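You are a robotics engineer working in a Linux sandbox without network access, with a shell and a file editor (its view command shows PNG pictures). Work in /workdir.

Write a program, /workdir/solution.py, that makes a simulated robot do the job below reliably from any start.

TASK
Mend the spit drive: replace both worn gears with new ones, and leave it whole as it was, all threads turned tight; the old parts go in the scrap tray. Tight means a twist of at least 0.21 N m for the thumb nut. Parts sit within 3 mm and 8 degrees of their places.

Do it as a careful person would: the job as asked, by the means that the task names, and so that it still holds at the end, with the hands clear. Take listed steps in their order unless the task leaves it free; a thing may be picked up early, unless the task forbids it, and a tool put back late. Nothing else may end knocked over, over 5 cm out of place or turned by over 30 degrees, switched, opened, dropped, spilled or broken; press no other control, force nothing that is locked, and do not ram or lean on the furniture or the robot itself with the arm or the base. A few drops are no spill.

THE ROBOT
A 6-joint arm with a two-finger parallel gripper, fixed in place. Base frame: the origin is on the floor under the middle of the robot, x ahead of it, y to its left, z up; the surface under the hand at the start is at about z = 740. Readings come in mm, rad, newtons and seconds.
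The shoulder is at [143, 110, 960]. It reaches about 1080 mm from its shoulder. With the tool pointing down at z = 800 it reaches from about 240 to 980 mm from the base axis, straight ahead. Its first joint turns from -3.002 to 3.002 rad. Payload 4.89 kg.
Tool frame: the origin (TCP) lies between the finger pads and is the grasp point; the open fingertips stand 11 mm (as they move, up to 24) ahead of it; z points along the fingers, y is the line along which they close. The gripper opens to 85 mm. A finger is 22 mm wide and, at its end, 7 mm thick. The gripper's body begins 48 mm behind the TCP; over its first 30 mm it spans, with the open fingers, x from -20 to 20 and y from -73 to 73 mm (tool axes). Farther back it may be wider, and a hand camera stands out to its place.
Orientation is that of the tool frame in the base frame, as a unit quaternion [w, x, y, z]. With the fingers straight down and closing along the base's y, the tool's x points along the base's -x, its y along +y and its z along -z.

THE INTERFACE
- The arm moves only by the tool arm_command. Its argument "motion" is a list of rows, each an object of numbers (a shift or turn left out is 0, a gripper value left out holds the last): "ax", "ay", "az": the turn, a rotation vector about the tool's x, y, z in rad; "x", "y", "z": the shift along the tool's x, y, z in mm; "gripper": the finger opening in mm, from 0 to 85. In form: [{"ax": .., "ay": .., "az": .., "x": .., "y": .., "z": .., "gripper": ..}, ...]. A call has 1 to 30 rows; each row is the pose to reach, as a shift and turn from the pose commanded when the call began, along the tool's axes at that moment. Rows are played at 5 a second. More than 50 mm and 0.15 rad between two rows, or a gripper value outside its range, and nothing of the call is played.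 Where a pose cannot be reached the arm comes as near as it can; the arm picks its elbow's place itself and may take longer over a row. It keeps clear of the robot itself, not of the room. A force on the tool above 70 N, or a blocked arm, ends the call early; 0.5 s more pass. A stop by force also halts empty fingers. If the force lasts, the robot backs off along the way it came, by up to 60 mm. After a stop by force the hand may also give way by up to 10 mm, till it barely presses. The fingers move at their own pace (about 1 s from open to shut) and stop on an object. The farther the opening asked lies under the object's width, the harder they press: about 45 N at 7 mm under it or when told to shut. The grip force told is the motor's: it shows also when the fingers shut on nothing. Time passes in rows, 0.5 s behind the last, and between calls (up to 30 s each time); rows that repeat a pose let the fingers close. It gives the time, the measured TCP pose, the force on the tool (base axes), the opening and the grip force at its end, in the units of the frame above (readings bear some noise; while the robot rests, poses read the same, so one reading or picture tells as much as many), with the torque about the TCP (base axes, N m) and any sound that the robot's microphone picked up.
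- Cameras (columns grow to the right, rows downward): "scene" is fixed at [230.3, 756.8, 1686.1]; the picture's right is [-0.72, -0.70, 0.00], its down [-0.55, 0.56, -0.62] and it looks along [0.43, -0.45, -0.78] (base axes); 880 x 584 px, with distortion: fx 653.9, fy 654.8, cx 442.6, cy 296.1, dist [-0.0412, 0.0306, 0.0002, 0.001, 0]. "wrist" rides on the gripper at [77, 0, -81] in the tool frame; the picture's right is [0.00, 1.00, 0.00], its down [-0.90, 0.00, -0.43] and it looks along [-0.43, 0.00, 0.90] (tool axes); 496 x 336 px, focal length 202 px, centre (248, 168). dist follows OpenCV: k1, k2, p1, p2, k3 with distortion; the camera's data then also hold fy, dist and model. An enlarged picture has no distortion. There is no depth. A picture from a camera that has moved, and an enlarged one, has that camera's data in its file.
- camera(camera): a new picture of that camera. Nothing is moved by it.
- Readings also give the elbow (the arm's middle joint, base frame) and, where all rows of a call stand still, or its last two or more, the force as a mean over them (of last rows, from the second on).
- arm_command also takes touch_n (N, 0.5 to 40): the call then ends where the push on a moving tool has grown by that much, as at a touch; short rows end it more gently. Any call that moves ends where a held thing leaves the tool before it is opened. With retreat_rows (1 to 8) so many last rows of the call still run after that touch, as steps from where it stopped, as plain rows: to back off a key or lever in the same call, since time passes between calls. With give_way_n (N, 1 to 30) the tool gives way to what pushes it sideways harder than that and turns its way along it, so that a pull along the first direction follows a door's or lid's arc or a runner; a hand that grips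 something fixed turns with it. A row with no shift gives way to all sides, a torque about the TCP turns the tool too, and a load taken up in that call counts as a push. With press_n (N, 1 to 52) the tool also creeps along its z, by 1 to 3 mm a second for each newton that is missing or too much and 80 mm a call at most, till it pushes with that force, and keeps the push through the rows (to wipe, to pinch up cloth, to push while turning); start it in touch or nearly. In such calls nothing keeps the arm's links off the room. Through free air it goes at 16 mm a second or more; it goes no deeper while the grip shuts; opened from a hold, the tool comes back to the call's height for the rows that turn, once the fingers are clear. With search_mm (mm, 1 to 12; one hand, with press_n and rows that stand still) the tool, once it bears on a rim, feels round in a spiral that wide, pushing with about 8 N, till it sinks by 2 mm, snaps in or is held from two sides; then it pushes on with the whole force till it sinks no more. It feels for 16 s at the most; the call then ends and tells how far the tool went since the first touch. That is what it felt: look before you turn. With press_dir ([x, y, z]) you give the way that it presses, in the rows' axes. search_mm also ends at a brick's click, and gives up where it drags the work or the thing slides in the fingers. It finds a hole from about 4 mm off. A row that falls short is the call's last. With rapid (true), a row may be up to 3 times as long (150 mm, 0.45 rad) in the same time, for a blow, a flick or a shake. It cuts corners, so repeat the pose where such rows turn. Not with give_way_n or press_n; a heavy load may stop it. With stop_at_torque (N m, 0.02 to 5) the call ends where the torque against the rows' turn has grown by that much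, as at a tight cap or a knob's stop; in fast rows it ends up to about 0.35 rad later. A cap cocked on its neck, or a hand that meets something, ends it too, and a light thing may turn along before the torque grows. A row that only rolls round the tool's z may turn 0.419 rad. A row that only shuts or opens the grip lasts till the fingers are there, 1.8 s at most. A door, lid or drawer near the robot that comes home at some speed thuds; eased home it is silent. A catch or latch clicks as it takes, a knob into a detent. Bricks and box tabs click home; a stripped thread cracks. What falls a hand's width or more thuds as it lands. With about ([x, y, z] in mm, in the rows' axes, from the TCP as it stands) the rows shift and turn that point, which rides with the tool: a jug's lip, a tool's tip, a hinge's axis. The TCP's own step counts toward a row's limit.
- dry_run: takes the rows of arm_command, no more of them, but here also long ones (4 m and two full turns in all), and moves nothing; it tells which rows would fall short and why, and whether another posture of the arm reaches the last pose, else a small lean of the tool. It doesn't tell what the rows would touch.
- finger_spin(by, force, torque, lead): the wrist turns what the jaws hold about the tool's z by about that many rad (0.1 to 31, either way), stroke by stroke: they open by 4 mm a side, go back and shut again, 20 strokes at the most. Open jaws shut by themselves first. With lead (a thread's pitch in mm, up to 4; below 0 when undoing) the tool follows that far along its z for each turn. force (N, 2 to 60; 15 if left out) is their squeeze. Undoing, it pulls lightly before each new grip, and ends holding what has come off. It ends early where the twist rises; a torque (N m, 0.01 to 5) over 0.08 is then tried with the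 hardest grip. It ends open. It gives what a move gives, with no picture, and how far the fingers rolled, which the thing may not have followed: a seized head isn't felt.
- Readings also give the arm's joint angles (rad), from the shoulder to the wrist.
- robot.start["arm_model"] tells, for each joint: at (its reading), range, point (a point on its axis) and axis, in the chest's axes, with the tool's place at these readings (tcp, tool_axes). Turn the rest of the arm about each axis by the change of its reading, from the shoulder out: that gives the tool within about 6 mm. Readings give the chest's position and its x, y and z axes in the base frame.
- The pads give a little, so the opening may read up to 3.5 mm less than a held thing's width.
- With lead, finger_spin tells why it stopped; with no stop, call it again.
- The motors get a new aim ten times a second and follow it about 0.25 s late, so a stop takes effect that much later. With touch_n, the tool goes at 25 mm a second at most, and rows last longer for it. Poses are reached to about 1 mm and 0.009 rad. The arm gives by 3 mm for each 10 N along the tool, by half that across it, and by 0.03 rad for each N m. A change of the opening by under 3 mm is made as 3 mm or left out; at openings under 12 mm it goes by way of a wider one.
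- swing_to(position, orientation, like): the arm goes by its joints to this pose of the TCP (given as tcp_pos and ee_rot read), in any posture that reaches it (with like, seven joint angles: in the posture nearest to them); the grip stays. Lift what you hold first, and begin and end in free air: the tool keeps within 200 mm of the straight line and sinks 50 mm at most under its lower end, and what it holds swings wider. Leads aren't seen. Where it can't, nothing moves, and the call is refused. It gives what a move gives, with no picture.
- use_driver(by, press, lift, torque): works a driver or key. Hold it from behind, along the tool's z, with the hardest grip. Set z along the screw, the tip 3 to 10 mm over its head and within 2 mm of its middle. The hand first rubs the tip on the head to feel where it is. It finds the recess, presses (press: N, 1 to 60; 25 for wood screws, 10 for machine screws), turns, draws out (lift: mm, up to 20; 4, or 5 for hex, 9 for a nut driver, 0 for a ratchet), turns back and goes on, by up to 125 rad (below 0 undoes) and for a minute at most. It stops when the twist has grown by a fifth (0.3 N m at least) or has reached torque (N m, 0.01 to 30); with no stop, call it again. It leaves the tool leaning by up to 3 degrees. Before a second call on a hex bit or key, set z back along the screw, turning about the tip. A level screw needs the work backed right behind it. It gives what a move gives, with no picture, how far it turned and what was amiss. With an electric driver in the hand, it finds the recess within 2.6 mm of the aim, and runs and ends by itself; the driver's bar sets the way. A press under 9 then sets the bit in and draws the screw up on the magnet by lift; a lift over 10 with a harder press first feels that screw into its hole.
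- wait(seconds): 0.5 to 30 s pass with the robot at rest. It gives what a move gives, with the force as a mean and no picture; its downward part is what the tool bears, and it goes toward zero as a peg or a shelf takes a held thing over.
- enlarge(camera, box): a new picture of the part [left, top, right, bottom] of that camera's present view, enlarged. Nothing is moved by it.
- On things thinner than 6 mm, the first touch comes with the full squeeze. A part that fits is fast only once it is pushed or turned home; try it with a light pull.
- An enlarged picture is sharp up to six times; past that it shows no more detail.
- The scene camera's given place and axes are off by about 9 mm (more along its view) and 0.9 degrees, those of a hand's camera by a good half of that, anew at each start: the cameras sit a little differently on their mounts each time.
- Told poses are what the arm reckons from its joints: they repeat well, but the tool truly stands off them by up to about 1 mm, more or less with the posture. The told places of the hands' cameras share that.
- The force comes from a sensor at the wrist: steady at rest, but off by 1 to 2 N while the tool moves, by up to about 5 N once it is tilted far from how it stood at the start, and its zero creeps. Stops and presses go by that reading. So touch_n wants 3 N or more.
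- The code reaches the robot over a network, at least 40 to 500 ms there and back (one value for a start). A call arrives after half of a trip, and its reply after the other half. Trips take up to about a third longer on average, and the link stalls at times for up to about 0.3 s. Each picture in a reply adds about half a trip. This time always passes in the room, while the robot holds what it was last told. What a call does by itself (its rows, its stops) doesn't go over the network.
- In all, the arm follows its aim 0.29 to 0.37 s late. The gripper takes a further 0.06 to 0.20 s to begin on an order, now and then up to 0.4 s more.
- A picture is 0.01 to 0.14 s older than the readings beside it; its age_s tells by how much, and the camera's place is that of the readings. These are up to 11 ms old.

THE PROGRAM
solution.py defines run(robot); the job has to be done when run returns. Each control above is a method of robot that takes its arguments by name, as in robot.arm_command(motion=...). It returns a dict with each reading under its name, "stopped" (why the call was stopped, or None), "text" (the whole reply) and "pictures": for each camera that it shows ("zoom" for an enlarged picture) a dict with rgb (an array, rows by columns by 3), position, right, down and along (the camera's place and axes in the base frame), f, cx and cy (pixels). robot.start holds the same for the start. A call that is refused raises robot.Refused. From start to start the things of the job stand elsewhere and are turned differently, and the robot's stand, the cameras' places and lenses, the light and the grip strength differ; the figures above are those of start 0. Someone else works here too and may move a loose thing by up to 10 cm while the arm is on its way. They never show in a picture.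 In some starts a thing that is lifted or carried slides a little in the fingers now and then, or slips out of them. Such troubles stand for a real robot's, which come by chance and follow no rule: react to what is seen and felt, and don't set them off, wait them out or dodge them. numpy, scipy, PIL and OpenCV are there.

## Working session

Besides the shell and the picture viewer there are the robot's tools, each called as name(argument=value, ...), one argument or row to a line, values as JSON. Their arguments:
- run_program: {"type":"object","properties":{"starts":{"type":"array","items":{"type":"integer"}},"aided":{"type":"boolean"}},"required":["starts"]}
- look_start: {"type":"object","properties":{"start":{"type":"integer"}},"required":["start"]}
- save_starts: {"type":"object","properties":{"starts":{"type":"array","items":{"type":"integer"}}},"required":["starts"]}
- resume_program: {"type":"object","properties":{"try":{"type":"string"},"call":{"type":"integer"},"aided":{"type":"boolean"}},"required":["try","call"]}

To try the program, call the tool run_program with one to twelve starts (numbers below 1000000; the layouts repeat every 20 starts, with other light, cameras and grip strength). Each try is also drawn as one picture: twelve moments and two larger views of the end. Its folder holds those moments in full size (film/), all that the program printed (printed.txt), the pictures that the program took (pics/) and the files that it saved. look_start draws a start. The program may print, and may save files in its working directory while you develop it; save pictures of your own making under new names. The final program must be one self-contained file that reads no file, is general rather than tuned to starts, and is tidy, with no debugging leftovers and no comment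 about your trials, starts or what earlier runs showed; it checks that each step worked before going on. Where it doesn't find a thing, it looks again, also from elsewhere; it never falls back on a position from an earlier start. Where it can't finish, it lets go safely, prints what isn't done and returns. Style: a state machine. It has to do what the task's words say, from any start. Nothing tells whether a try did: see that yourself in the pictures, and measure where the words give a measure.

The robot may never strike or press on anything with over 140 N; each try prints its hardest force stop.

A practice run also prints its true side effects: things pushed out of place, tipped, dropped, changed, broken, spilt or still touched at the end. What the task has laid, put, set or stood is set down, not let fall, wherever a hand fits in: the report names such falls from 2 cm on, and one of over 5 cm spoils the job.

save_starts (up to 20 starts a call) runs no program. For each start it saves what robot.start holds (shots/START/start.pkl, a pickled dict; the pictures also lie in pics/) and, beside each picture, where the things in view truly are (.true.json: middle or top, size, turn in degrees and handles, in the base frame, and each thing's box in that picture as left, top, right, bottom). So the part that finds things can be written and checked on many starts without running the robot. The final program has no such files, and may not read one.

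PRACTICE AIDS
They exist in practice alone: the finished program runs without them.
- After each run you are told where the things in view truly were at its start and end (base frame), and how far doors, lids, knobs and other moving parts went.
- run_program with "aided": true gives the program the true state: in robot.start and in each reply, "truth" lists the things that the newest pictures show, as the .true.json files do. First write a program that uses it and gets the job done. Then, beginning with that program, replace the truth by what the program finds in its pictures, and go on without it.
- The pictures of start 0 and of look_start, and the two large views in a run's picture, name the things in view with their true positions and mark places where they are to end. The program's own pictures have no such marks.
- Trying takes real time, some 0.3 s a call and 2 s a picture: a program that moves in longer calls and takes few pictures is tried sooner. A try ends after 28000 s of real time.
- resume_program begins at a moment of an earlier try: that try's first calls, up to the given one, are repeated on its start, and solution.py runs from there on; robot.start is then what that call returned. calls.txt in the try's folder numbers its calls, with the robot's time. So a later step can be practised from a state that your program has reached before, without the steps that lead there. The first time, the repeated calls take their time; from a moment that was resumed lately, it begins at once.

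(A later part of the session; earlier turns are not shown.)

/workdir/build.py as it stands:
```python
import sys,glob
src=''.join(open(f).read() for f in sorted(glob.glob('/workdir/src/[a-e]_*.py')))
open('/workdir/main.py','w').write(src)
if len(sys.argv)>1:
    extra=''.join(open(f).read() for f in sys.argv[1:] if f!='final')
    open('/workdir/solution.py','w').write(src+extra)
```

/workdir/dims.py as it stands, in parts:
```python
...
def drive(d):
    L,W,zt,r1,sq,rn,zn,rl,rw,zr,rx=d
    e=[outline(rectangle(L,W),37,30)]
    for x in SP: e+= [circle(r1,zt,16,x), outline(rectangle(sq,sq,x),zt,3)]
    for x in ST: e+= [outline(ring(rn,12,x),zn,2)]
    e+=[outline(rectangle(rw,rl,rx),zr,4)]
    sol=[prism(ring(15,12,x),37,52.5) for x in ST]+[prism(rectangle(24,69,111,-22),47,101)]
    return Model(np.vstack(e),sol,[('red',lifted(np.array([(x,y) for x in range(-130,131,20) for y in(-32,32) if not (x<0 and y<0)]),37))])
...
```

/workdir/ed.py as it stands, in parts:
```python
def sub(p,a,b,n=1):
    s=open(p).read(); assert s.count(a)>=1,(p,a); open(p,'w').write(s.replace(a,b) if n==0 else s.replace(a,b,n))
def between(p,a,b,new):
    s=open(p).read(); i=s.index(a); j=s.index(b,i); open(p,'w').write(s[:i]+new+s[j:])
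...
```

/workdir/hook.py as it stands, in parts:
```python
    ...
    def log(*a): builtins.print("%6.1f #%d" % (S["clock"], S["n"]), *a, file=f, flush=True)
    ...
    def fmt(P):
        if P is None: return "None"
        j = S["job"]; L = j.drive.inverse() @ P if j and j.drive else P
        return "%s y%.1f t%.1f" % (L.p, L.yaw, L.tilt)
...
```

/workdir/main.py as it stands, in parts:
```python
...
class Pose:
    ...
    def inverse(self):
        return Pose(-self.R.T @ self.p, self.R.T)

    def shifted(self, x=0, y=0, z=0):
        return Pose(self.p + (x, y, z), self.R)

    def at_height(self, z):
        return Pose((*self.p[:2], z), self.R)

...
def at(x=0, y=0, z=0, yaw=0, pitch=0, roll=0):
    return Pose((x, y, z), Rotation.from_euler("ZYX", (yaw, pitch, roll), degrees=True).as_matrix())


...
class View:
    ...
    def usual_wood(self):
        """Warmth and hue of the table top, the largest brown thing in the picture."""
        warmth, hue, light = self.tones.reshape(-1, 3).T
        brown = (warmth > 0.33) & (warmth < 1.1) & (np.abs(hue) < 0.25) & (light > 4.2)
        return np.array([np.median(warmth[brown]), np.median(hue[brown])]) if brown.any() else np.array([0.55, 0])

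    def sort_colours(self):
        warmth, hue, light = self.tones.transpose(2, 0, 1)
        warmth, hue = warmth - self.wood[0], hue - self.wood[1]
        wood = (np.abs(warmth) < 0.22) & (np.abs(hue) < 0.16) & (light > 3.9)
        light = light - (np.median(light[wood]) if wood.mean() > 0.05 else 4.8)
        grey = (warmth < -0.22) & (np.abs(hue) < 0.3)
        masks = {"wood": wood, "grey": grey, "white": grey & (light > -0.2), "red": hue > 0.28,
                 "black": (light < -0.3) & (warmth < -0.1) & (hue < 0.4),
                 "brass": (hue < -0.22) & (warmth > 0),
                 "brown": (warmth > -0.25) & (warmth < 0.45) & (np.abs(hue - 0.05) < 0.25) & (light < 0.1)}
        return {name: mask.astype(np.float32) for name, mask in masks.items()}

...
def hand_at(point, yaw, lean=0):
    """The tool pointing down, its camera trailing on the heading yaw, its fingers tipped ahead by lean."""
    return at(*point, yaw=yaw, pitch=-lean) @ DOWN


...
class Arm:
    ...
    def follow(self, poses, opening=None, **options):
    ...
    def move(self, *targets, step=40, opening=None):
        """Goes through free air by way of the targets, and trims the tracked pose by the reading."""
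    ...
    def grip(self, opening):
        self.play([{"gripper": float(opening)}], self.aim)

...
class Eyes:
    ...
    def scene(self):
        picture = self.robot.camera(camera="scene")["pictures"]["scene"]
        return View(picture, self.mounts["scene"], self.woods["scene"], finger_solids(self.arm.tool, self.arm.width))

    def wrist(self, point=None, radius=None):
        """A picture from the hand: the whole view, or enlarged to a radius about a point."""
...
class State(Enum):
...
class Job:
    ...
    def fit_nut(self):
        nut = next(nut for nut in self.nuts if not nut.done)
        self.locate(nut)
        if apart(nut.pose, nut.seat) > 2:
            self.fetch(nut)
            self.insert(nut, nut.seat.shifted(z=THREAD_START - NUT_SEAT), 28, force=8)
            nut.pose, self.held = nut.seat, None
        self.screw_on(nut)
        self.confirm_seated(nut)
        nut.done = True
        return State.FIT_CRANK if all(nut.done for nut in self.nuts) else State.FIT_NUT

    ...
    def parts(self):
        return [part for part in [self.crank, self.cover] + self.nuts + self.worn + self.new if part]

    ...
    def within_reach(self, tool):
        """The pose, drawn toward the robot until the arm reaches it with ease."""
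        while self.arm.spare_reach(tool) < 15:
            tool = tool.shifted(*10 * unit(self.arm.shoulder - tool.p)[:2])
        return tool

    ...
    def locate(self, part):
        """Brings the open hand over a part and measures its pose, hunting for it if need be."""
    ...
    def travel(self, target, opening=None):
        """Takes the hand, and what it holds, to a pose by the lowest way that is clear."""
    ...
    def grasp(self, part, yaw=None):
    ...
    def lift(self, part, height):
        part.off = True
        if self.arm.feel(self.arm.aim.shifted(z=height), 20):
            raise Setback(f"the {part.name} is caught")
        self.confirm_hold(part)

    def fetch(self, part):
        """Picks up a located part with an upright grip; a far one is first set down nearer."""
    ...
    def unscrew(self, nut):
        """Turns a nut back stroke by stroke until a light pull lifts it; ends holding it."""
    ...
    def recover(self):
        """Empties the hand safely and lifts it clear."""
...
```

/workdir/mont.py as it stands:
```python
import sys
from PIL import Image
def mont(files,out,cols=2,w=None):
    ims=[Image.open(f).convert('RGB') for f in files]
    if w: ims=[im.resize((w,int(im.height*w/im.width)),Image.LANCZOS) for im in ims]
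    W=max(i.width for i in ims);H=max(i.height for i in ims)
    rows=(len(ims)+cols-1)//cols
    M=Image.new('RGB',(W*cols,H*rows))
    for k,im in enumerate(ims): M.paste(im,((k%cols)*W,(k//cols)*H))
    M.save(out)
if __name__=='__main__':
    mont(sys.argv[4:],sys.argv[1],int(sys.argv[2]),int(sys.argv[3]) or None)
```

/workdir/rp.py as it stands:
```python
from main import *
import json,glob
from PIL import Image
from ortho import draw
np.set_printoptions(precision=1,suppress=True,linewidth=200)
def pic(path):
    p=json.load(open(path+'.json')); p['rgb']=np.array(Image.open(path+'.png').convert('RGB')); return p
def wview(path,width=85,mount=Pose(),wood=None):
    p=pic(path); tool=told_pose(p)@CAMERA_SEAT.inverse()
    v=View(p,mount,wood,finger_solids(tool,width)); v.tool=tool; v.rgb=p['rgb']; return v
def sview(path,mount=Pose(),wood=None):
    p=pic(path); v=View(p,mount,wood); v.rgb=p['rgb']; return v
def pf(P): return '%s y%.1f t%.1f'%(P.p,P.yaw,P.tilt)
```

View /workdir/m.png

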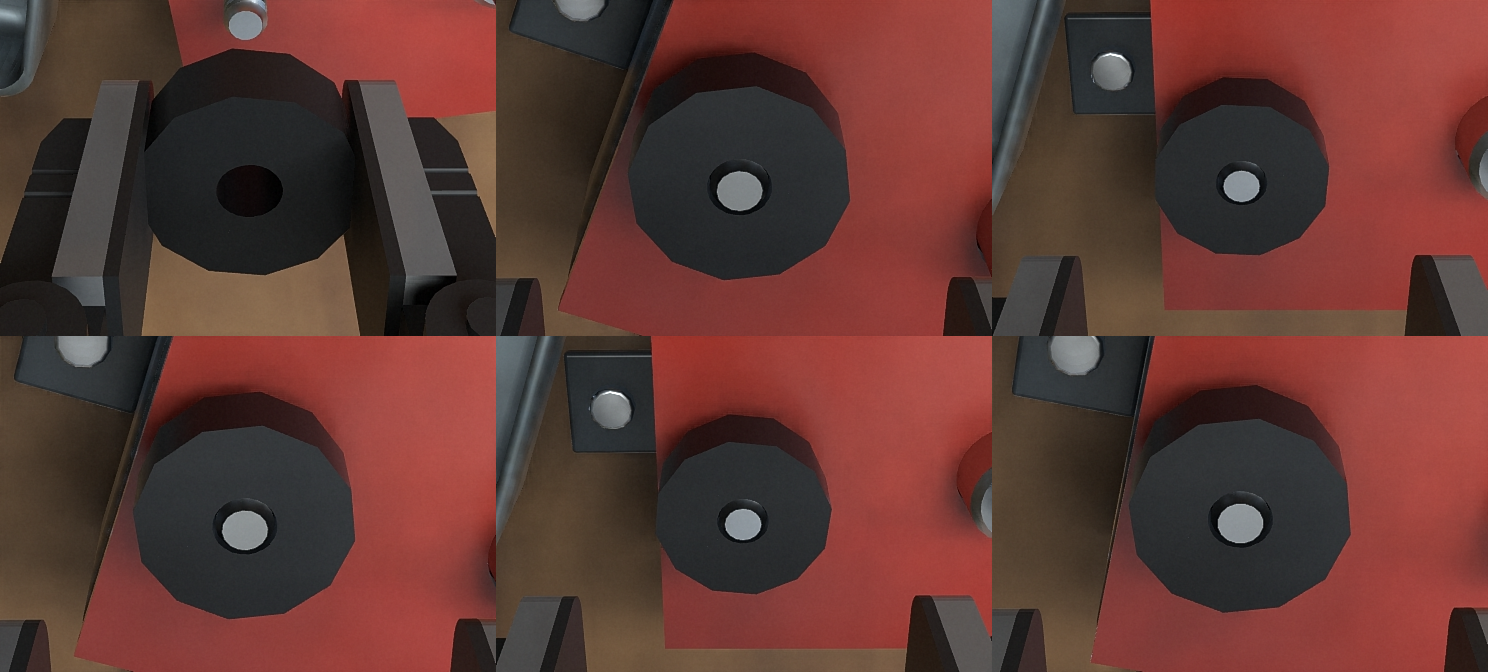

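```bash
cd /workdir; cat > t6.py <<'E'
from rp import *
R='runs/018_start3/pics/'
o=wview(R+'004_wrist'); wood=o.wood
w,h,l=o.tones.transpose(2,0,1); print('overview wood light',np.median(l[o.colours['wood']>0]))
for n in ('228','261','265','276','281','291'):
    v=wview(R+n+'_zoom',42,wood=wood)
    w,h,l=v.tones.transpose(2,0,1); m=v.colours['wood']>0
    print(n,'wood share %.2f'%m.mean(),'wood light %.2f'%(np.median(l[m]) if m.any() else 0),'nut light %.2f'%l[220:240,230:260].mean(),'black %.2f'%v.colours['black'][220:240,230:260].mean())
E
python3 t6.py
```

```text
overview wood light 4.8373523
228 wood share 0.22 wood light 4.55 nut light 3.55 black 1.00
261 wood share 0.11 wood light 4.11 nut light 3.80 black 0.72
265 wood share 0.21 wood light 4.24 nut light 3.79 black 1.00
276 wood share 0.14 wood light 4.20 nut light 3.92 black 0.16
281 wood share 0.21 wood light 4.26 nut light 3.82 black 1.00
291 wood share 0.15 wood light 4.22 nut light 3.85 black 1.00
```

```bash
cd /workdir; sed -n 18,40p runs/018_start7/log.txt | cut -c1-250; echo; sed -n 118,150p runs/018_start13/log.txt | cut -c1-250
```

```text
  37.9 #16       fits [(0.76, 1.0)]
  37.9 #16       fits [(0.7, 1.0)]
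  37.9 #16       fits [(0.6, 0.89)]
  37.9 #16 PULL_CRANK
  67.1 #17    . arm_co 6  [104.9   1.1 119.7] y103.8 t1.1 F [0.3, 0.1, 0.2] Mz 0.01 w 38.0 
  67.1 #18       fits [(0.88, 0.98), (0.39, 0.96)]
  67.1 #18 INSPECT crank -> True [105.2  -1.1  48.6] y14.3 t1.8 | true [111.2 -24.4  48.2] y14.9 t1.0 tilt 2 cpu 0.2
  67.1 #18 GRASP crank
  69.8 #19    . arm_co 5  [106.7  -2.2  99.4] y104.3 t1.7 F [0.1, -0.4, 0.5] Mz 0.02 w 38.0 
  71.8 #20    . arm_co 5 {'touch_n': 6} [106.1  -1.7  75.2] y104.3 t1.7 F [-0.3, -0.7, 0.6] Mz 0.01 w 38.0 
  73.6 #21    . arm_co 1  [106.1  -1.6  75.5] y104.3 t1.7 F [-0.3, -0.6, 0.9] Mz 0.01 w 24.0 
  75.8 #22    . arm_co 8  [105.7  -1.  113.7] y104.3 t1.7 F [0.2, -0.6, 0.1] Mz 0.0 w 0.0 ['heard: pop', 'stopped in row 7: the held thing left the tool; the commanded pose is now the measured one']
  75.8 #22 PRINT Setback while trying to pull the crank: the held part slipped out
  75.8 #22 RECOVER
  77.4 #23    . arm_co 1  [105.7  -1.  113.8] y104.4 t1.7 F [0.2, -0.3, 0.0] Mz -0.01 w 30.0 
  79.0 #24    . arm_co 3  [105.4  -0.8 130.6] y104.4 t1.7 F [-0.1, -0.5, 0.1] Mz 0.0 w 30.0 
  79.0 #24 PULL_CRANK
  79.0 #24 HUNT crank
  80.6 #25    . arm_co 3  [104.1   1.2 191.1] y90.0 t0.9 F [0.0, -0.4, 0.1] Mz 0.0 w 85.2 
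  80.6 #26 ON_TABLE 3 0.5 [105.4  -1.8   3.8] y14.3 t15.0 170 -> [] cpu 1.1
  86.9 #27    . arm_co 11  [-229.9 -150.2  285. ] y90.0 t0.9 F [0.4, -0.4, -0.3] Mz 0.0 w 85.2 
  86.9 #29 ON_TABLE 3 0.5 [105.4  -1.8   3.8] y14.3 t15.0 500 -> [] cpu 17.3
 110.6 #30    . arm_co 11  [ 170.8 -150.   285.2] y90.0 t1.2 F [0.6, 0.1, 0.1] Mz 0.01 w 85.2 

 313.2 #93    . arm_co 5  [21.4 -0.7 87.3] y89.9 t0.2 F [-0.4, 0.1, 0.8] Mz 0.02 w 23.9 
 315.3 #94    . arm_co 5 {'touch_n': 6} [21.   0.3 62.9] y89.9 t0.2 F [0.0, 0.0, 0.7] Mz 0.02 w 23.9 
 317.1 #95    . arm_co 1  [21.3 -0.8 63.2] y89.9 t0.3 F [0.3, 1.0, 0.5] Mz -0.06 w 9.9 
 319.8 #96    . arm_co 8 {'touch_n': 20} [ 20.9   0.2 102.9] y89.9 t0.1 F [0.6, 0.4, -2.6] Mz 0.0 w 9.9 
 319.8 #96 PARK cover
 319.8 #96 FREE_SPOT cover [ 381.3 -646.1 -697.9] y-0.0 t179.1 -> [  -0. -130.    2.] y-0.0 t0.9 cpu 0.0
 322.7 #97    . arm_co 9  [  20.4 -129.6   71.5] y89.9 t0.7 F [0.3, 0.1, -2.2] Mz 0.01 w 9.9 
 324.7 #98    . arm_co 16 {'touch_n': 4} [  20.2 -129.3   52.8] y89.9 t0.8 F [-0.8, 0.5, 2.7] Mz 0.01 w 0.0 ['stopped in row 5: the held thing left the tool; the commanded pose is now the measured one']
 324.7 #98 PRINT Setback while trying to lift the cover: the held part slipped out
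 324.7 #98 RECOVER
 326.4 #99    . arm_co 1  [  20.1 -129.4   52.8] y89.9 t0.6 F [0.1, 0.9, 0.8] Mz 0.01 w 30.1 
 328.9 #100    . arm_co 7  [  19.9 -128.5  132.1] y89.9 t0.6 F [0.3, 0.0, -0.1] Mz -0.01 w 30.1 
 328.9 #100 LIFT_COVER
 328.9 #100 HUNT cover
 330.5 #101    . arm_co 3  [  -1.4 -127.5  192.5] y89.9 t1.1 F [-0.1, 0.1, -0.5] Mz 0.0 w 85.2 
 330.5 #102 ON_TABLE 3 0.5 [  -0.7 -129.9    1.9] y-0.1 t0.9 170 -> ['[  -0.5 -129.1    1.9] y-0.3 t0.9'] cpu 8.7
 363.1 #103    . arm_co 4  [  20.1 -127.9   76.8] y89.9 t1.0 F [-0.3, 0.1, 0.1] Mz 0.02 w 23.9 
 363.1 #104       fits [(0.91, 0.95), (0.36, 0.97)]
 363.1 #104 INSPECT cover -> True [  -0.5 -129.1    2.4] y-0.3 t0.9 | true [  -0.2 -129.3    3.3] y-0.0 t0.9 tilt 0 cpu 0.1
 363.1 #104 SCRAP_GEAR
 366.9 #105    . arm_co 9  [21.1  1.  90.5] y89.9 t0.2 F [-0.7, 0.4, 0.5] Mz 0.01 w 30.1 
 366.9 #106       fits [(0.73, 0.75), (0.13, 0.77)]
 366.9 #106 INSPECT worn gear -> True [20.8 -0.2  8. ] y15.1 t0.0 | true [20.8 -0.2  9.4] y15.0 t0.9 tilt 0 cpu 0.2
 366.9 #106 GRASP worn gear -7.364912976196706
 369.9 #107    . arm_co 5  [20.4 -0.2 69.3] y82.7 t0.1 F [0.3, 0.1, 0.5] Mz 0.02 w 29.4 
 371.9 #108    . arm_co 5 {'touch_n': 6} [21.  -0.1 44.9] y82.7 t0.1 F [0.0, 0.3, 0.3] Mz 0.02 w 29.4 
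 374.0 #109    . arm_co 1  [21.1 -0.1 45. ] y82.7 t0.1 F [0.0, 0.7, 0.3] Mz 0.01 w 14.9 
 377.8 #110    . arm_co 14 {'touch_n': 20} [ 20.6   0.8 111.3] y82.7 t0.1 F [-0.4, 0.3, -0.2] Mz -0.01 w 14.9 
 380.7 #111    . arm_co 9  [303.8 -34.3 151.7] y90.0 t0.7 F [-0.1, 1.7, 0.2] Mz 0.01 w 14.9 
 380.7 #112 ON_TABLE 4 0.5 [304.  -36.4   1.8] y-0.3 t0.0 170 -> ['[307.1 -34.3   1.7] y0.1 t0.0'] cpu 1.1
 380.7 #112 SIGHT_TRAY -> [307.1 -34.3   1.7] y0.1 t0.9 cpu 1.1
 384.2 #113    . arm_co 3  [279.4 -33.4  82.8] y90.0 t0.6 F [0.0, 0.0, 0.7] Mz 0.01 w 14.9 
 387.7 #114    . arm_co 16 {'touch_n': 4} [279.7 -34.1  42.9] y90.0 t0.7 F [-0.5, 1.4, 1.3] Mz 0.01 w 14.9 ['stopped in row 13: the force on the tool changed by as much as was asked; the commanded pose now lies on the r']
```

```bash
cd /workdir; sed -n 18,78p runs/018_start15/log.txt | cut -c1-250; echo; sed -n 186,212p runs/018_start15/log.txt | cut -c1-250
```

```text
  64.6 #19 ON_TABLE 3 0.5 -> ['[-113.9 -147.5    1.8] y10.4 t0.1'] cpu 8.5
  64.6 #19 ON_TABLE 5 0.55 -> ['[302.4 -35.8   0.1] y0.1 t0.0', '[-238.8 -429.6    5.3] y0.2 t0.0'] cpu 20.0
  97.0 #20    . arm_co 14  [-399.3  -79.   284.5] y89.7 t0.9 F [-0.3, -0.2, -0.1] Mz 0.0 w 85.1 
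  97.0 #22 ON_TABLE 3 0.5 -> ['[-115.  -146.2    1.8] y10.8 t0.1', '[-320.3   89.2   -0.7] y3.3 t0.0'] cpu 10.8
  97.0 #22 ON_TABLE 5 0.55 -> ['[302.4 -35.8   0.1] y0.1 t0.0', '[-238.8 -429.6    5.3] y0.2 t0.0'] cpu 24.9
  97.0 #22       fits [(0.76, 0.99)]
  97.0 #22       fits [(0.78, 0.99)]
  97.0 #22       fits [(0.61, 1.0)]
  97.0 #22       fits [(0.57, 0.91)]
  97.0 #22       fits [(0.69, 0.88)]
  97.0 #22       fits [(0.65, 0.99)]
  97.0 #22       fits []
  97.0 #22       fits [(0.7, 0.99)]
  97.0 #22 PULL_CRANK
 131.0 #23    . arm_co 15  [105.7   1.4 120. ] y104.1 t0.6 F [0.2, 0.4, -0.1] Mz 0.01 w 38.3 
 131.0 #24       fits [(0.86, 0.98), (0.34, 0.96)]
 131.0 #24 INSPECT crank -> True [105.   -0.9  48.2] y14.5 t2.1 | true [110.5 -23.5  48.2] y15.1 t0.7 tilt 2 cpu 0.2
 131.0 #24 GRASP crank
 133.1 #25    . arm_co 5  [106.9  -1.7  98.7] y104.4 t1.8 F [0.1, -0.2, 0.3] Mz 0.01 w 38.3 
 134.8 #26    . arm_co 5 {'touch_n': 6} [105.9  -1.6  75.3] y104.4 t1.8 F [0.0, 0.1, 0.5] Mz 0.01 w 38.3 
 136.3 #27    . arm_co 1  [106.1  -0.7  75.3] y104.4 t1.9 F [0.2, 0.1, 0.6] Mz 0.01 w 24.1 
 138.7 #28    . arm_co 8  [105.7  -0.9 119.9] y104.4 t1.9 F [-0.3, 0.3, -0.7] Mz -0.01 w 24.1 ['heard: pop']
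 138.7 #28 PARK crank
 138.7 #28 FREE_SPOT cover [ 228.5 -643.1 -702.2] y0.1 t179.3 -> [ 140.  -170.     1.8] y-0.0 t0.7 cpu 0.1
 138.7 #28 FREE_SPOT crank [ 249.5 -643.1 -705.1] y0.1 t179.3 -> [ 100.  -269.9    6.3] y14.5 t15.4 cpu 0.2
 141.2 #29    . arm_co 8  [ 102.  -272.2   72.2] y104.3 t15.3 F [0.0, -0.3, -1.3] Mz 0.02 w 24.1 ["out of reach, approached as far as the arm can: row 7 (row 7: the arm would meet the robot's body; short by 4."]
 141.2 #29 PRINT Setback while trying to pull the crank: a pose was out of reach
 141.2 #29 RECOVER
 142.7 #30    . arm_co 4 {'touch_n': 15} [ 101.9 -272.2   92.6] y104.3 t15.2 F [-0.3, -0.5, -1.5] Mz 0.01 w 24.1 
 142.7 #30 PARK crank
 142.7 #30 FREE_SPOT cover [ 228.5 -643.1 -702.2] y0.1 t179.3 -> [ 140.  -170.     1.8] y-0.0 t0.7 cpu 0.1
 142.7 #30 FREE_SPOT crank [ 249.5 -643.1 -705.1] y0.1 t179.3 -> [ 100.  -269.9    6.3] y14.5 t15.4 cpu 0.0
 143.8 #31    . arm_co 2  [ 101.7 -275.1   77.7] y104.4 t15.3 F [-0.3, -0.4, -0.9] Mz 0.03 w 24.1 ["out of reach, approached as far as the arm can: row 1 (row 1: the arm would meet the robot's body; short by 5."]
 145.3 #32    . arm_co 4 {'touch_n': 15} [ 101.6 -274.9   97.5] y104.4 t15.3 F [-0.3, -0.1, -1.7] Mz 0.0 w 24.1 
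 145.3 #32 PARK crank
 145.3 #32 FREE_SPOT cover [ 228.5 -643.1 -702.2] y0.1 t179.3 -> [ 140.  -170.     1.8] y-0.0 t0.7 cpu 0.1
 145.3 #32 FREE_SPOT crank [ 249.5 -643.1 -705.1] y0.1 t179.3 -> [ 100.  -269.9    6.3] y14.4 t15.4 cpu 0.0
 146.4 #33    . arm_co 2  [ 102.4 -276.2   79.5] y104.4 t15.3 F [-0.4, 0.2, -0.9] Mz 0.0 w 24.1 ["out of reach, approached as far as the arm can: row 1 (row 1: the arm would meet the robot's body; short by 7."]
 148.0 #34    . arm_co 4 {'touch_n': 15} [ 102.1 -275.8   99.1] y104.4 t15.3 F [-0.2, -0.4, -1.6] Mz 0.01 w 24.1 
 148.0 #34 PARK crank
 148.0 #34 FREE_SPOT cover [ 228.5 -643.1 -702.2] y0.1 t179.3 -> [ 140.  -170.     1.8] y-0.0 t0.7 cpu 0.1
 148.0 #34 FREE_SPOT crank [ 249.5 -643.1 -705.1] y0.1 t179.3 -> [ 100.  -269.9    6.3] y14.4 t15.4 cpu 0.0
 149.0 #35    . arm_co 2  [ 102.  -276.3   79.5] y104.4 t15.3 F [-0.7, -0.1, -0.7] Mz 0.01 w 24.1 ["out of reach, approached as far as the arm can: row 1 (row 1: the arm would meet the robot's body; short by 8."]
 149.0 #35 PULL_CRANK
 150.5 #36    . arm_co 3  [ 102.4 -275.5  144.9] y104.4 t15.3 F [-0.3, -0.2, -0.8] Mz 0.01 w 38.0 
 150.5 #36 PRINT Setback while trying to pull the crank: the crank is not in the fingers
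 150.5 #36 RECOVER
 151.9 #37    . arm_co 1  [ 102.5 -275.6  145. ] y104.4 t15.3 F [-0.5, 0.0, -0.7] Mz 0.0 w 47.9 
 153.0 #38    . arm_co 2  [ 102.5 -275.6  145. ] y104.4 t15.3 F [-0.7, 0.0, -0.5] Mz 0.0 w 47.9 
 153.0 #38 PULL_CRANK
 153.0 #38 HUNT crank
 154.6 #39    . arm_co 4  [ 101.2 -267.7  193.6] y90.1 t0.8 F [-0.2, -0.3, -0.7] Mz -0.01 w 85.1 
 154.6 #40 ON_TABLE 3 0.5 [ 100.5 -269.9    6.3] y14.4 t15.4 170 -> ['[  97.6 -234.     5.9] y12.4 t15.4'] cpu 1.2
 159.2 #41    . arm_co 4  [  99.4 -239.9   76.6] y102.4 t15.6 F [-0.7, -0.4, 0.0] Mz 0.03 w 38.0 
 159.2 #42       fits [(0.8, 0.99), (0.4, 0.99)]
 159.2 #42 INSPECT crank -> True [  97.2 -234.3    5.3] y13.7 t15.7 | true [ 103.8 -262.2   -8. ] y14.1 t0.7 tilt 16 cpu 0.2
 159.2 #42 UNDO_NUT
 161.9 #43    . arm_co 8  [154.3   0.7 108.2] y90.0 t0.1 F [-0.6, -0.1, -0.2] Mz 0.01 w 43.2 
 161.9 #44       fits [(0.97, 0.84), (0.23, 0.82)]
 161.9 #44 INSPECT thumb nut -> True [154.1  -0.1  37. ] y-1.0 t0.0 | true [153.5   0.4  37.9] y0.1 t0.7 tilt 0 cpu 0.1
 161.9 #44 UNSCREW thumb nut

 400.4 #131 FIT_GEAR
 404.3 #132    . arm_co 9  [ 20.9   1.2 110.3] y90.2 t0.8 F [0.0, -0.3, 0.0] Mz 0.0 w 44.9 
 404.3 #133       fits [(0.87, 0.88)]
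 404.3 #133       fits [(0.9, 0.88)]
 404.3 #133 MESHING_PHASE [21.2  0.1  8. ] y15.0 t0.0 -> 14.936529819610257 cpu 0.1
 406.6 #134    . arm_co 7  [-114.5 -146.3   85.1] y90.2 t0.3 F [0.5, 0.1, -0.3] Mz 0.01 w 30.0 
 406.6 #135       fits [(0.93, 0.76), (0.16, 0.76)]
 406.6 #135 INSPECT new gear -> True [-114.4 -147.5    1.8] y10.8 t0.1 | true [-115.4 -147.3    2.9] y-18.9 t0.7 tilt 0 cpu 0.2
 406.6 #135 GRASP new gear
 408.7 #136    . arm_co 5  [-114.2 -147.7   63.7] y90.1 t0.3 F [-0.1, -0.1, 0.2] Mz 0.02 w 30.0 
 410.4 #137    . arm_co 5 {'touch_n': 6} [-114.3 -147.6   39.6] y90.1 t0.3 F [0.1, -0.2, 0.5] Mz 0.02 w 30.0 
 412.0 #138    . arm_co 1  [-114.3 -147.6   39.6] y90.1 t0.3 F [0.3, -0.3, 0.7] Mz 0.02 w 0.0 
 412.0 #138 PRINT Setback while trying to fit the new gears: the new gear is not in the fingers
 412.0 #138 RECOVER
 413.5 #139    . arm_co 1  [-114.3 -147.6   39.6] y90.1 t0.3 F [0.2, 0.3, 0.5] Mz 0.02 w 30.0 
 415.9 #140    . arm_co 8  [-113.9 -146.1  132.9] y90.1 t0.3 F [0.2, 0.0, -0.8] Mz 0.0 w 30.0 
 415.9 #140 FIT_GEAR
 418.1 #141    . arm_co 7  [ 21.9   1.  109.7] y90.2 t0.6 F [-0.3, 0.4, 0.0] Mz 0.0 w 44.9 
 418.1 #142       fits [(0.91, 0.88)]
 418.1 #142       fits [(0.92, 0.88)]
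 418.1 #142 MESHING_PHASE [21.2  0.1  8. ] y15.0 t0.0 -> 14.92934124210052 cpu 0.1
 418.1 #142 HUNT new gear
 420.4 #143    . arm_co 7  [-114.9 -145.9  191.8] y89.6 t0.7 F [0.3, -0.3, 0.2] Mz 0.01 w 84.8 
 420.4 #144 ON_TABLE 3 0.5 [-114.4 -147.5    1.8] y10.8 t0.7 170 -> ['[-159.9  -86.6    1.2] y11.6 t0.7'] cpu 0.3
 423.5 #145    . arm_co 5  [-159.7  -85.5   83.3] y89.7 t0.9 F [-0.2, -0.4, 0.4] Mz 0.01 w 29.0 
 423.5 #146       fits [(0.96, 0.76), (0.16, 0.76)]
 423.5 #146 INSPECT new gear -> True [-160.2  -87.1    1. ] y12.1 t0.3 | true [-160.4  -87.4    2.2] y-17.9 t0.7 tilt 0 cpu 0.2
```

```bash
cd /workdir; ls runs/018_start7 runs/018_start7/film; ls runs/018_start7/pics | grep png | head -30 | tr '\n' ' '; head -c 1500 runs/018_start7/calls.txt | tail -c 600
```

```text
runs/018_start7:
calls.txt
film
film.png
log.txt
pics
printed.txt
solution.py
state_000.pkl
state_001.pkl
state_016.pkl
state_024.pkl
state_059.pkl
state_088.pkl
state_110.pkl
state_158.pkl

runs/018_start7/film:
00_0s.png
01_74s.png
02_153s.png
03_233s.png
04_335s.png
05_444s.png
06_584s.png
07_663s.png
08_744s.png
09_878s.png
10_972s.png
11_1059s.png
000_scene.png 000_wrist.png 001_scene.png 004_wrist.png 006_wrist.png 007_scene.png 009_zoom.png 013_zoom.png 016_zoom.png 023_zoom.png 033_wrist.png 036_wrist.png 037_scene.png 040_wrist.png 041_scene.png 044_wrist.png 045_scene.png 048_zoom.png 050_wrist.png 053_wrist.png 054_scene.png 057_wrist.png 058_scene.png 061_wrist.png 062_scene.png 065_wrist.png 066_scene.png 069_wrist.png 070_scene.png 073_wrist.png .7 s arm_command
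47 207.1 s camera
48 207.6 s camera
49 231.9 s arm_command
50 232.2 s camera
51 232.7 s camera
52 256.1 s arm_command
53 256.4 s camera
54 256.9 s camera
55 274.0 s arm_command
56 274.3 s camera
57 274.9 s camera
58 290.3 s arm_command
59 291.7 s arm_command
60 294.1 s arm_command
61 294.4 s camera
62 301.6 s arm_command
63 302.0 s camera
64 302.5 s camera
65 326.0 s arm_command
66 326.3 s enlarge
67 328.6 s arm_command
68 329.0 s camera
69 334.6 s arm_command
70 334.9 s camera
71 335.3 s camera
72 356.6 s arm_command
73 356.9 s camera
74 357.4 s camera
75 371.7 s arm_command
```

```bash
cd /workdir; python3 mont.py m.png 2 880 runs/018_start7/pics/{033_wrist,037_scene,040_wrist,023_zoom}.png && echo ok
```

```text
ok
```

View /workdir/m.png

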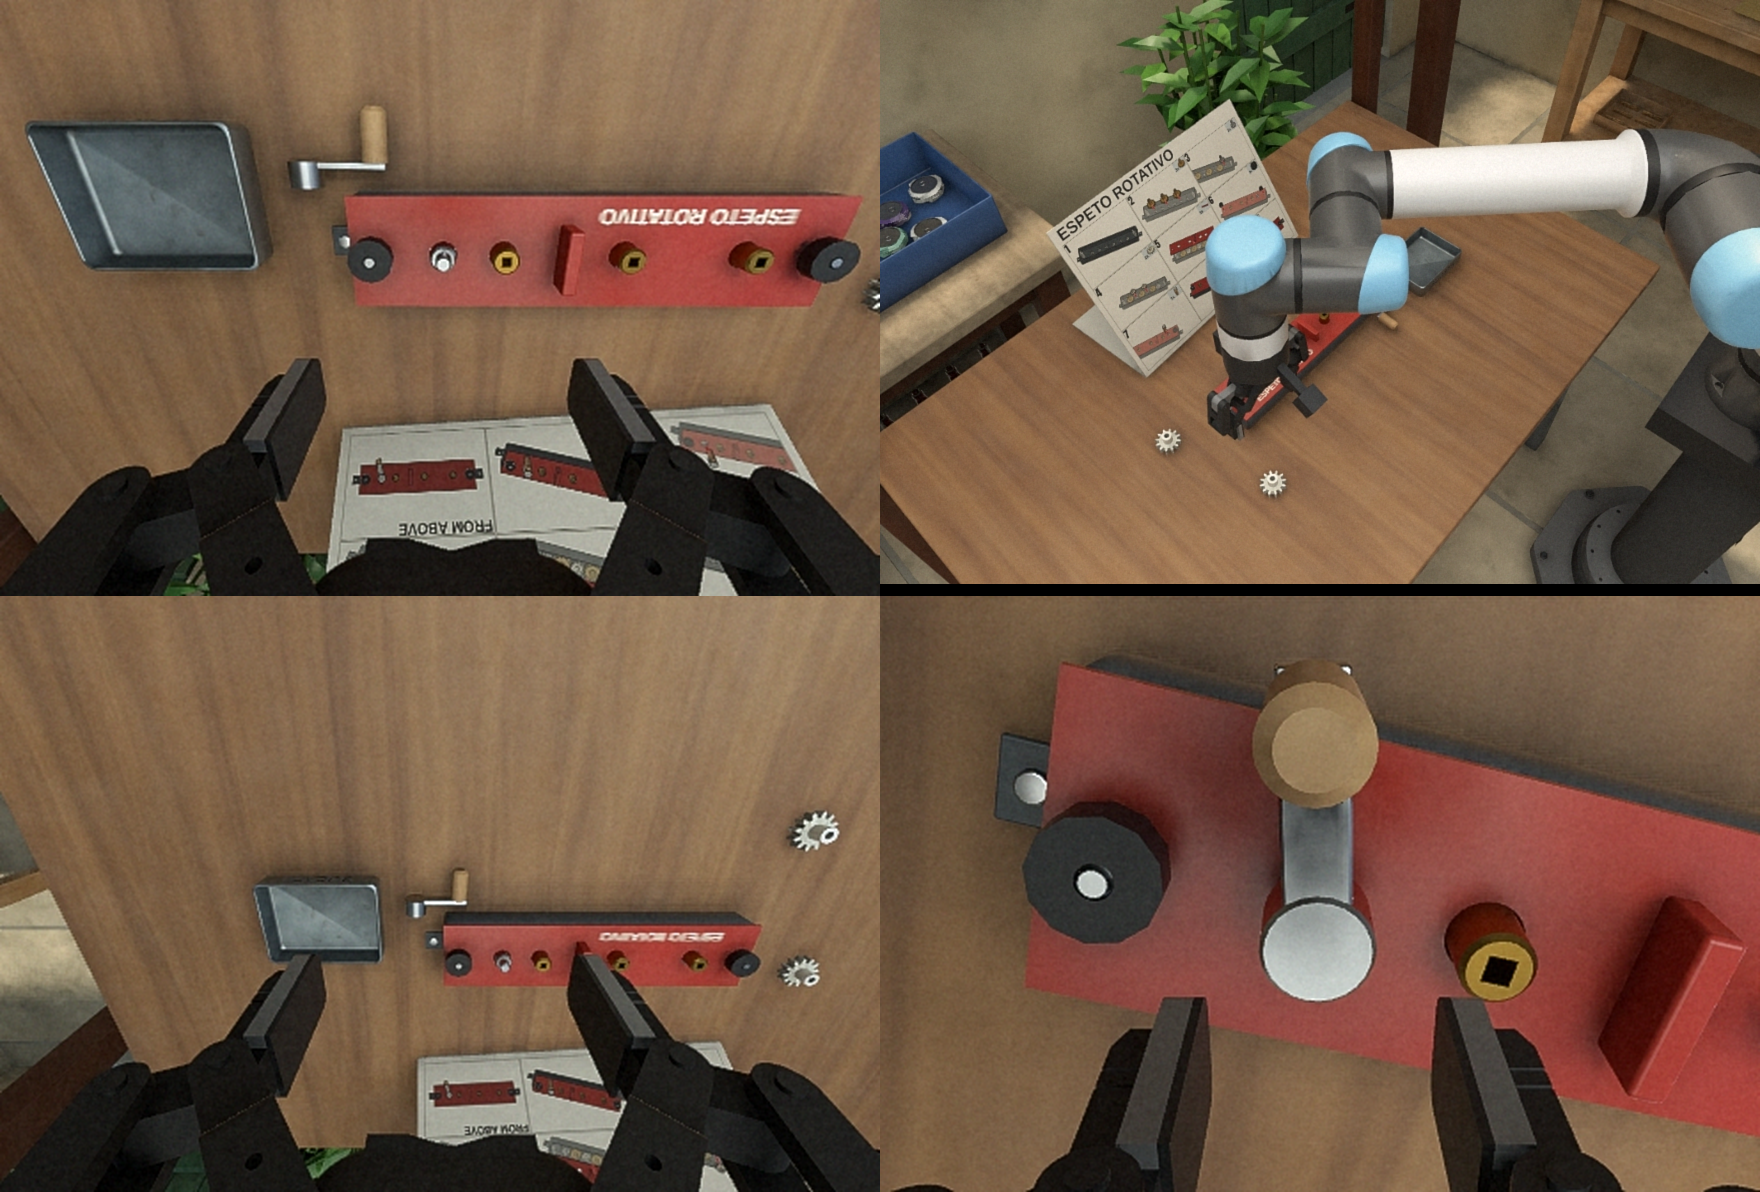

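```bash
cd /workdir; cat ed.py
python3 - <<'E'
from ed import *
sub(V,'''        """Warmth and hue of the table top, the largest brown thing in the picture."""
        warmth, hue, light = self.tones.reshape(-1, 3).T
        brown = (warmth > 0.33) & (warmth < 1.1) & (np.abs(hue) < 0.25) & (light > 4.2)
        return np.array([np.median(warmth[brown]), np.median(hue[brown])]) if brown.any() else np.array([0.55, 0])
''','''        """Warmth, hue and lightness of the table top, the largest brown thing in the picture."""
        warmth, hue, light = self.tones.transpose(2, 0, 1)
        brown = (warmth > 0.33) & (warmth < 1.1) & (np.abs(hue) < 0.25) & (light > 4.2)
        return np.median(self.tones[brown], axis=0) if brown.any() else np.array([0.55, 0, 4.8])
''')
sub(V,'''        light = light - (np.median(light[wood]) if wood.mean() > 0.05 else 4.8)
        grey = (warmth < -0.22) & (np.abs(hue) < 0.3)
        masks = {"wood": wood, "grey": grey, "white": grey & (light > -0.2), "red": hue > 0.28,
                 "black": (light < -0.3) & (warmth < -0.1) & (hue < 0.4),
                 "brass": (hue < -0.22) & (warmth > 0),
                 "brown": (warmth > -0.25) & (warmth < 0.45) & (np.abs(hue - 0.05) < 0.25) & (light < 0.1)}
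''','''        shaded, lit = sorted((self.wood[2], np.median(light[wood]) if wood.mean() > 0.05 else self.wood[2]))
        grey = (warmth < -0.22) & (np.abs(hue) < 0.3)
        masks = {"wood": wood, "grey": grey, "white": grey & (light > shaded - 0.2), "red": hue > 0.28,
                 "black": (light < lit - 0.3) & (warmth < -0.1) & (hue < 0.4),
                 "brass": (hue < -0.22) & (warmth > 0),
                 "brown": (warmth > -0.25) & (warmth < 0.45) & (np.abs(hue - 0.05) < 0.25) & (light < lit + 0.1)}
''')
sub(J,"NUT_SEAT), 28, force=8)","NUT_SEAT), 28, force=8, short=4)")
E
cat > exp2.py <<'E'


def _exp():
    import random
    def look(j, part, tag):
        name = {"new gear": "idler gear", "cover": "drive cover", "crank": "hand crank"}.get(part.name, part.name)
        j.held = None
        j.arm.move(j.arm.aim.at_height(max(j.arm.aim.p[2], j.table + 130)), step=15)
        j.arm.move(j.within_reach(hand_at(part.pose.at_height(j.table + 190).p, j.arm.facing)), opening=85)
        j.eyes.wrist(); j.eyes.scene()
        c = [t for t in _S["truth"] if t["name"] == name and "centre" in t and all(o is part or o.model is not part.model or np.linalg.norm(np.array(t["centre"][:2]) - o.pose.p[:2]) > 6 for o in j.parts())]
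        if not c:
            log("DROP", tag, "not seen"); return
        t = min(c, key=lambda t: np.linalg.norm(np.array(t["centre"][:2]) - part.pose.p[:2]))
        log("DROP", tag, "from", fmt(part.pose), "to", fmt(at(*t["centre"])), "yaw", t["yaw"], "tilt", t["tilt"], t["foot_top_z"], "C", t["centre"])
        P = np.array(t["centre"])
        for turn in (0, 70):
            j.arm.move(j.within_reach(hand_at((*P[:2], j.table + 125), j.arm.facing + turn)), opening=85)
            j.eyes.wrist(P, 50)
        part.pose = at(*P[:2], j.table)
    def drop(j, part, tag, lean=0):
        if lean:
            j.arm.move(hand_at(j.front((random.uniform(-100, 100), -170, 130)), j.arm.facing), hand_at(j.front((random.uniform(-100, 100), -170, random.uniform(70, 110))), j.arm.facing, lean))
        elif part in j.new:
            j.travel(hand_at(j.drive((random.uniform(-100, 100), random.uniform(-60, 20), 111)), j.arm.facing))
        else:
            j.arm.move(j.arm.aim.shifted(*j.front.R @ (0, -random.choice([0, 0, 15, 30, 45, 70]), 0)))
        part.pose = j.arm.aim @ part.grip
        j.arm.grip(part.model.width + 8)
        look(j, part, tag)
    def go(j):
        random.seed(int(abs(j.drive.p[0]) * 100))
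        rows = lambda P: [dict(zip(("x", "y", "z", "ax", "ay", "az"), np.r_[(j.arm.aim.inverse() @ P).p, Rotation.from_matrix((j.arm.aim.inverse() @ P).R).as_rotvec()].tolist()))]
        for lean in (0, -16, -35, 30, 60):
            out = []
            for r in (200, 250, 300, 350, 400, 450, 500):
                P = hand_at(at(*j.arm.shoulder[:2], yaw=10)((r, 0, 770)), j.arm.facing, lean)
                t = j.robot.dry_run(motion=rows(P))
                out.append((r, "short" in t["text"]))
                if r in (200, 500) and lean == 0: log("DRY", {k: v for k, v in t.items() if k != "truth"})
            log("DRYMAP", lean, out)
        c = j.crank
        j.locate(c); j.grasp(c); c.off = True
        j.arm.follow(j.arm.between(j.arm.aim, j.arm.aim.shifted(z=random.uniform(28, 45)), 6))
        drop(j, c, "crank")
        for k, g in enumerate(j.new):
            try:
                j.locate(g); j.fetch(g); drop(j, g, "gear%d" % k, 60 * k)
            except Setback as e:
                log("X", e); j.held = None; j.recover()
        for k, n in enumerate(j.nuts[::-1]):
            try:
                j.locate(n); n.seat = n.pose; j.unscrew(n); j.lift(n, 28); drop(j, n, "nut%d" % k, 60 * k)
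            except Setback as e:
                log("X", e); j.held = None; j.recover()
        return State.DONE
    Job.pull_crank = go
_exp()
E
python3 build.py hook.py exp2.py
```

```text
def sub(p,a,b,n=1):
    s=open(p).read(); assert s.count(a)>=1,(p,a); open(p,'w').write(s.replace(a,b) if n==0 else s.replace(a,b,n))
def between(p,a,b,new):
    s=open(p).read(); i=s.index(a); j=s.index(b,i); open(p,'w').write(s[:i]+new+s[j:])
G,P,V,A,J=['/workdir/src/%s.py'%n for n in 'a_geo b_parts c_view d_arm e_job'.split()]
```

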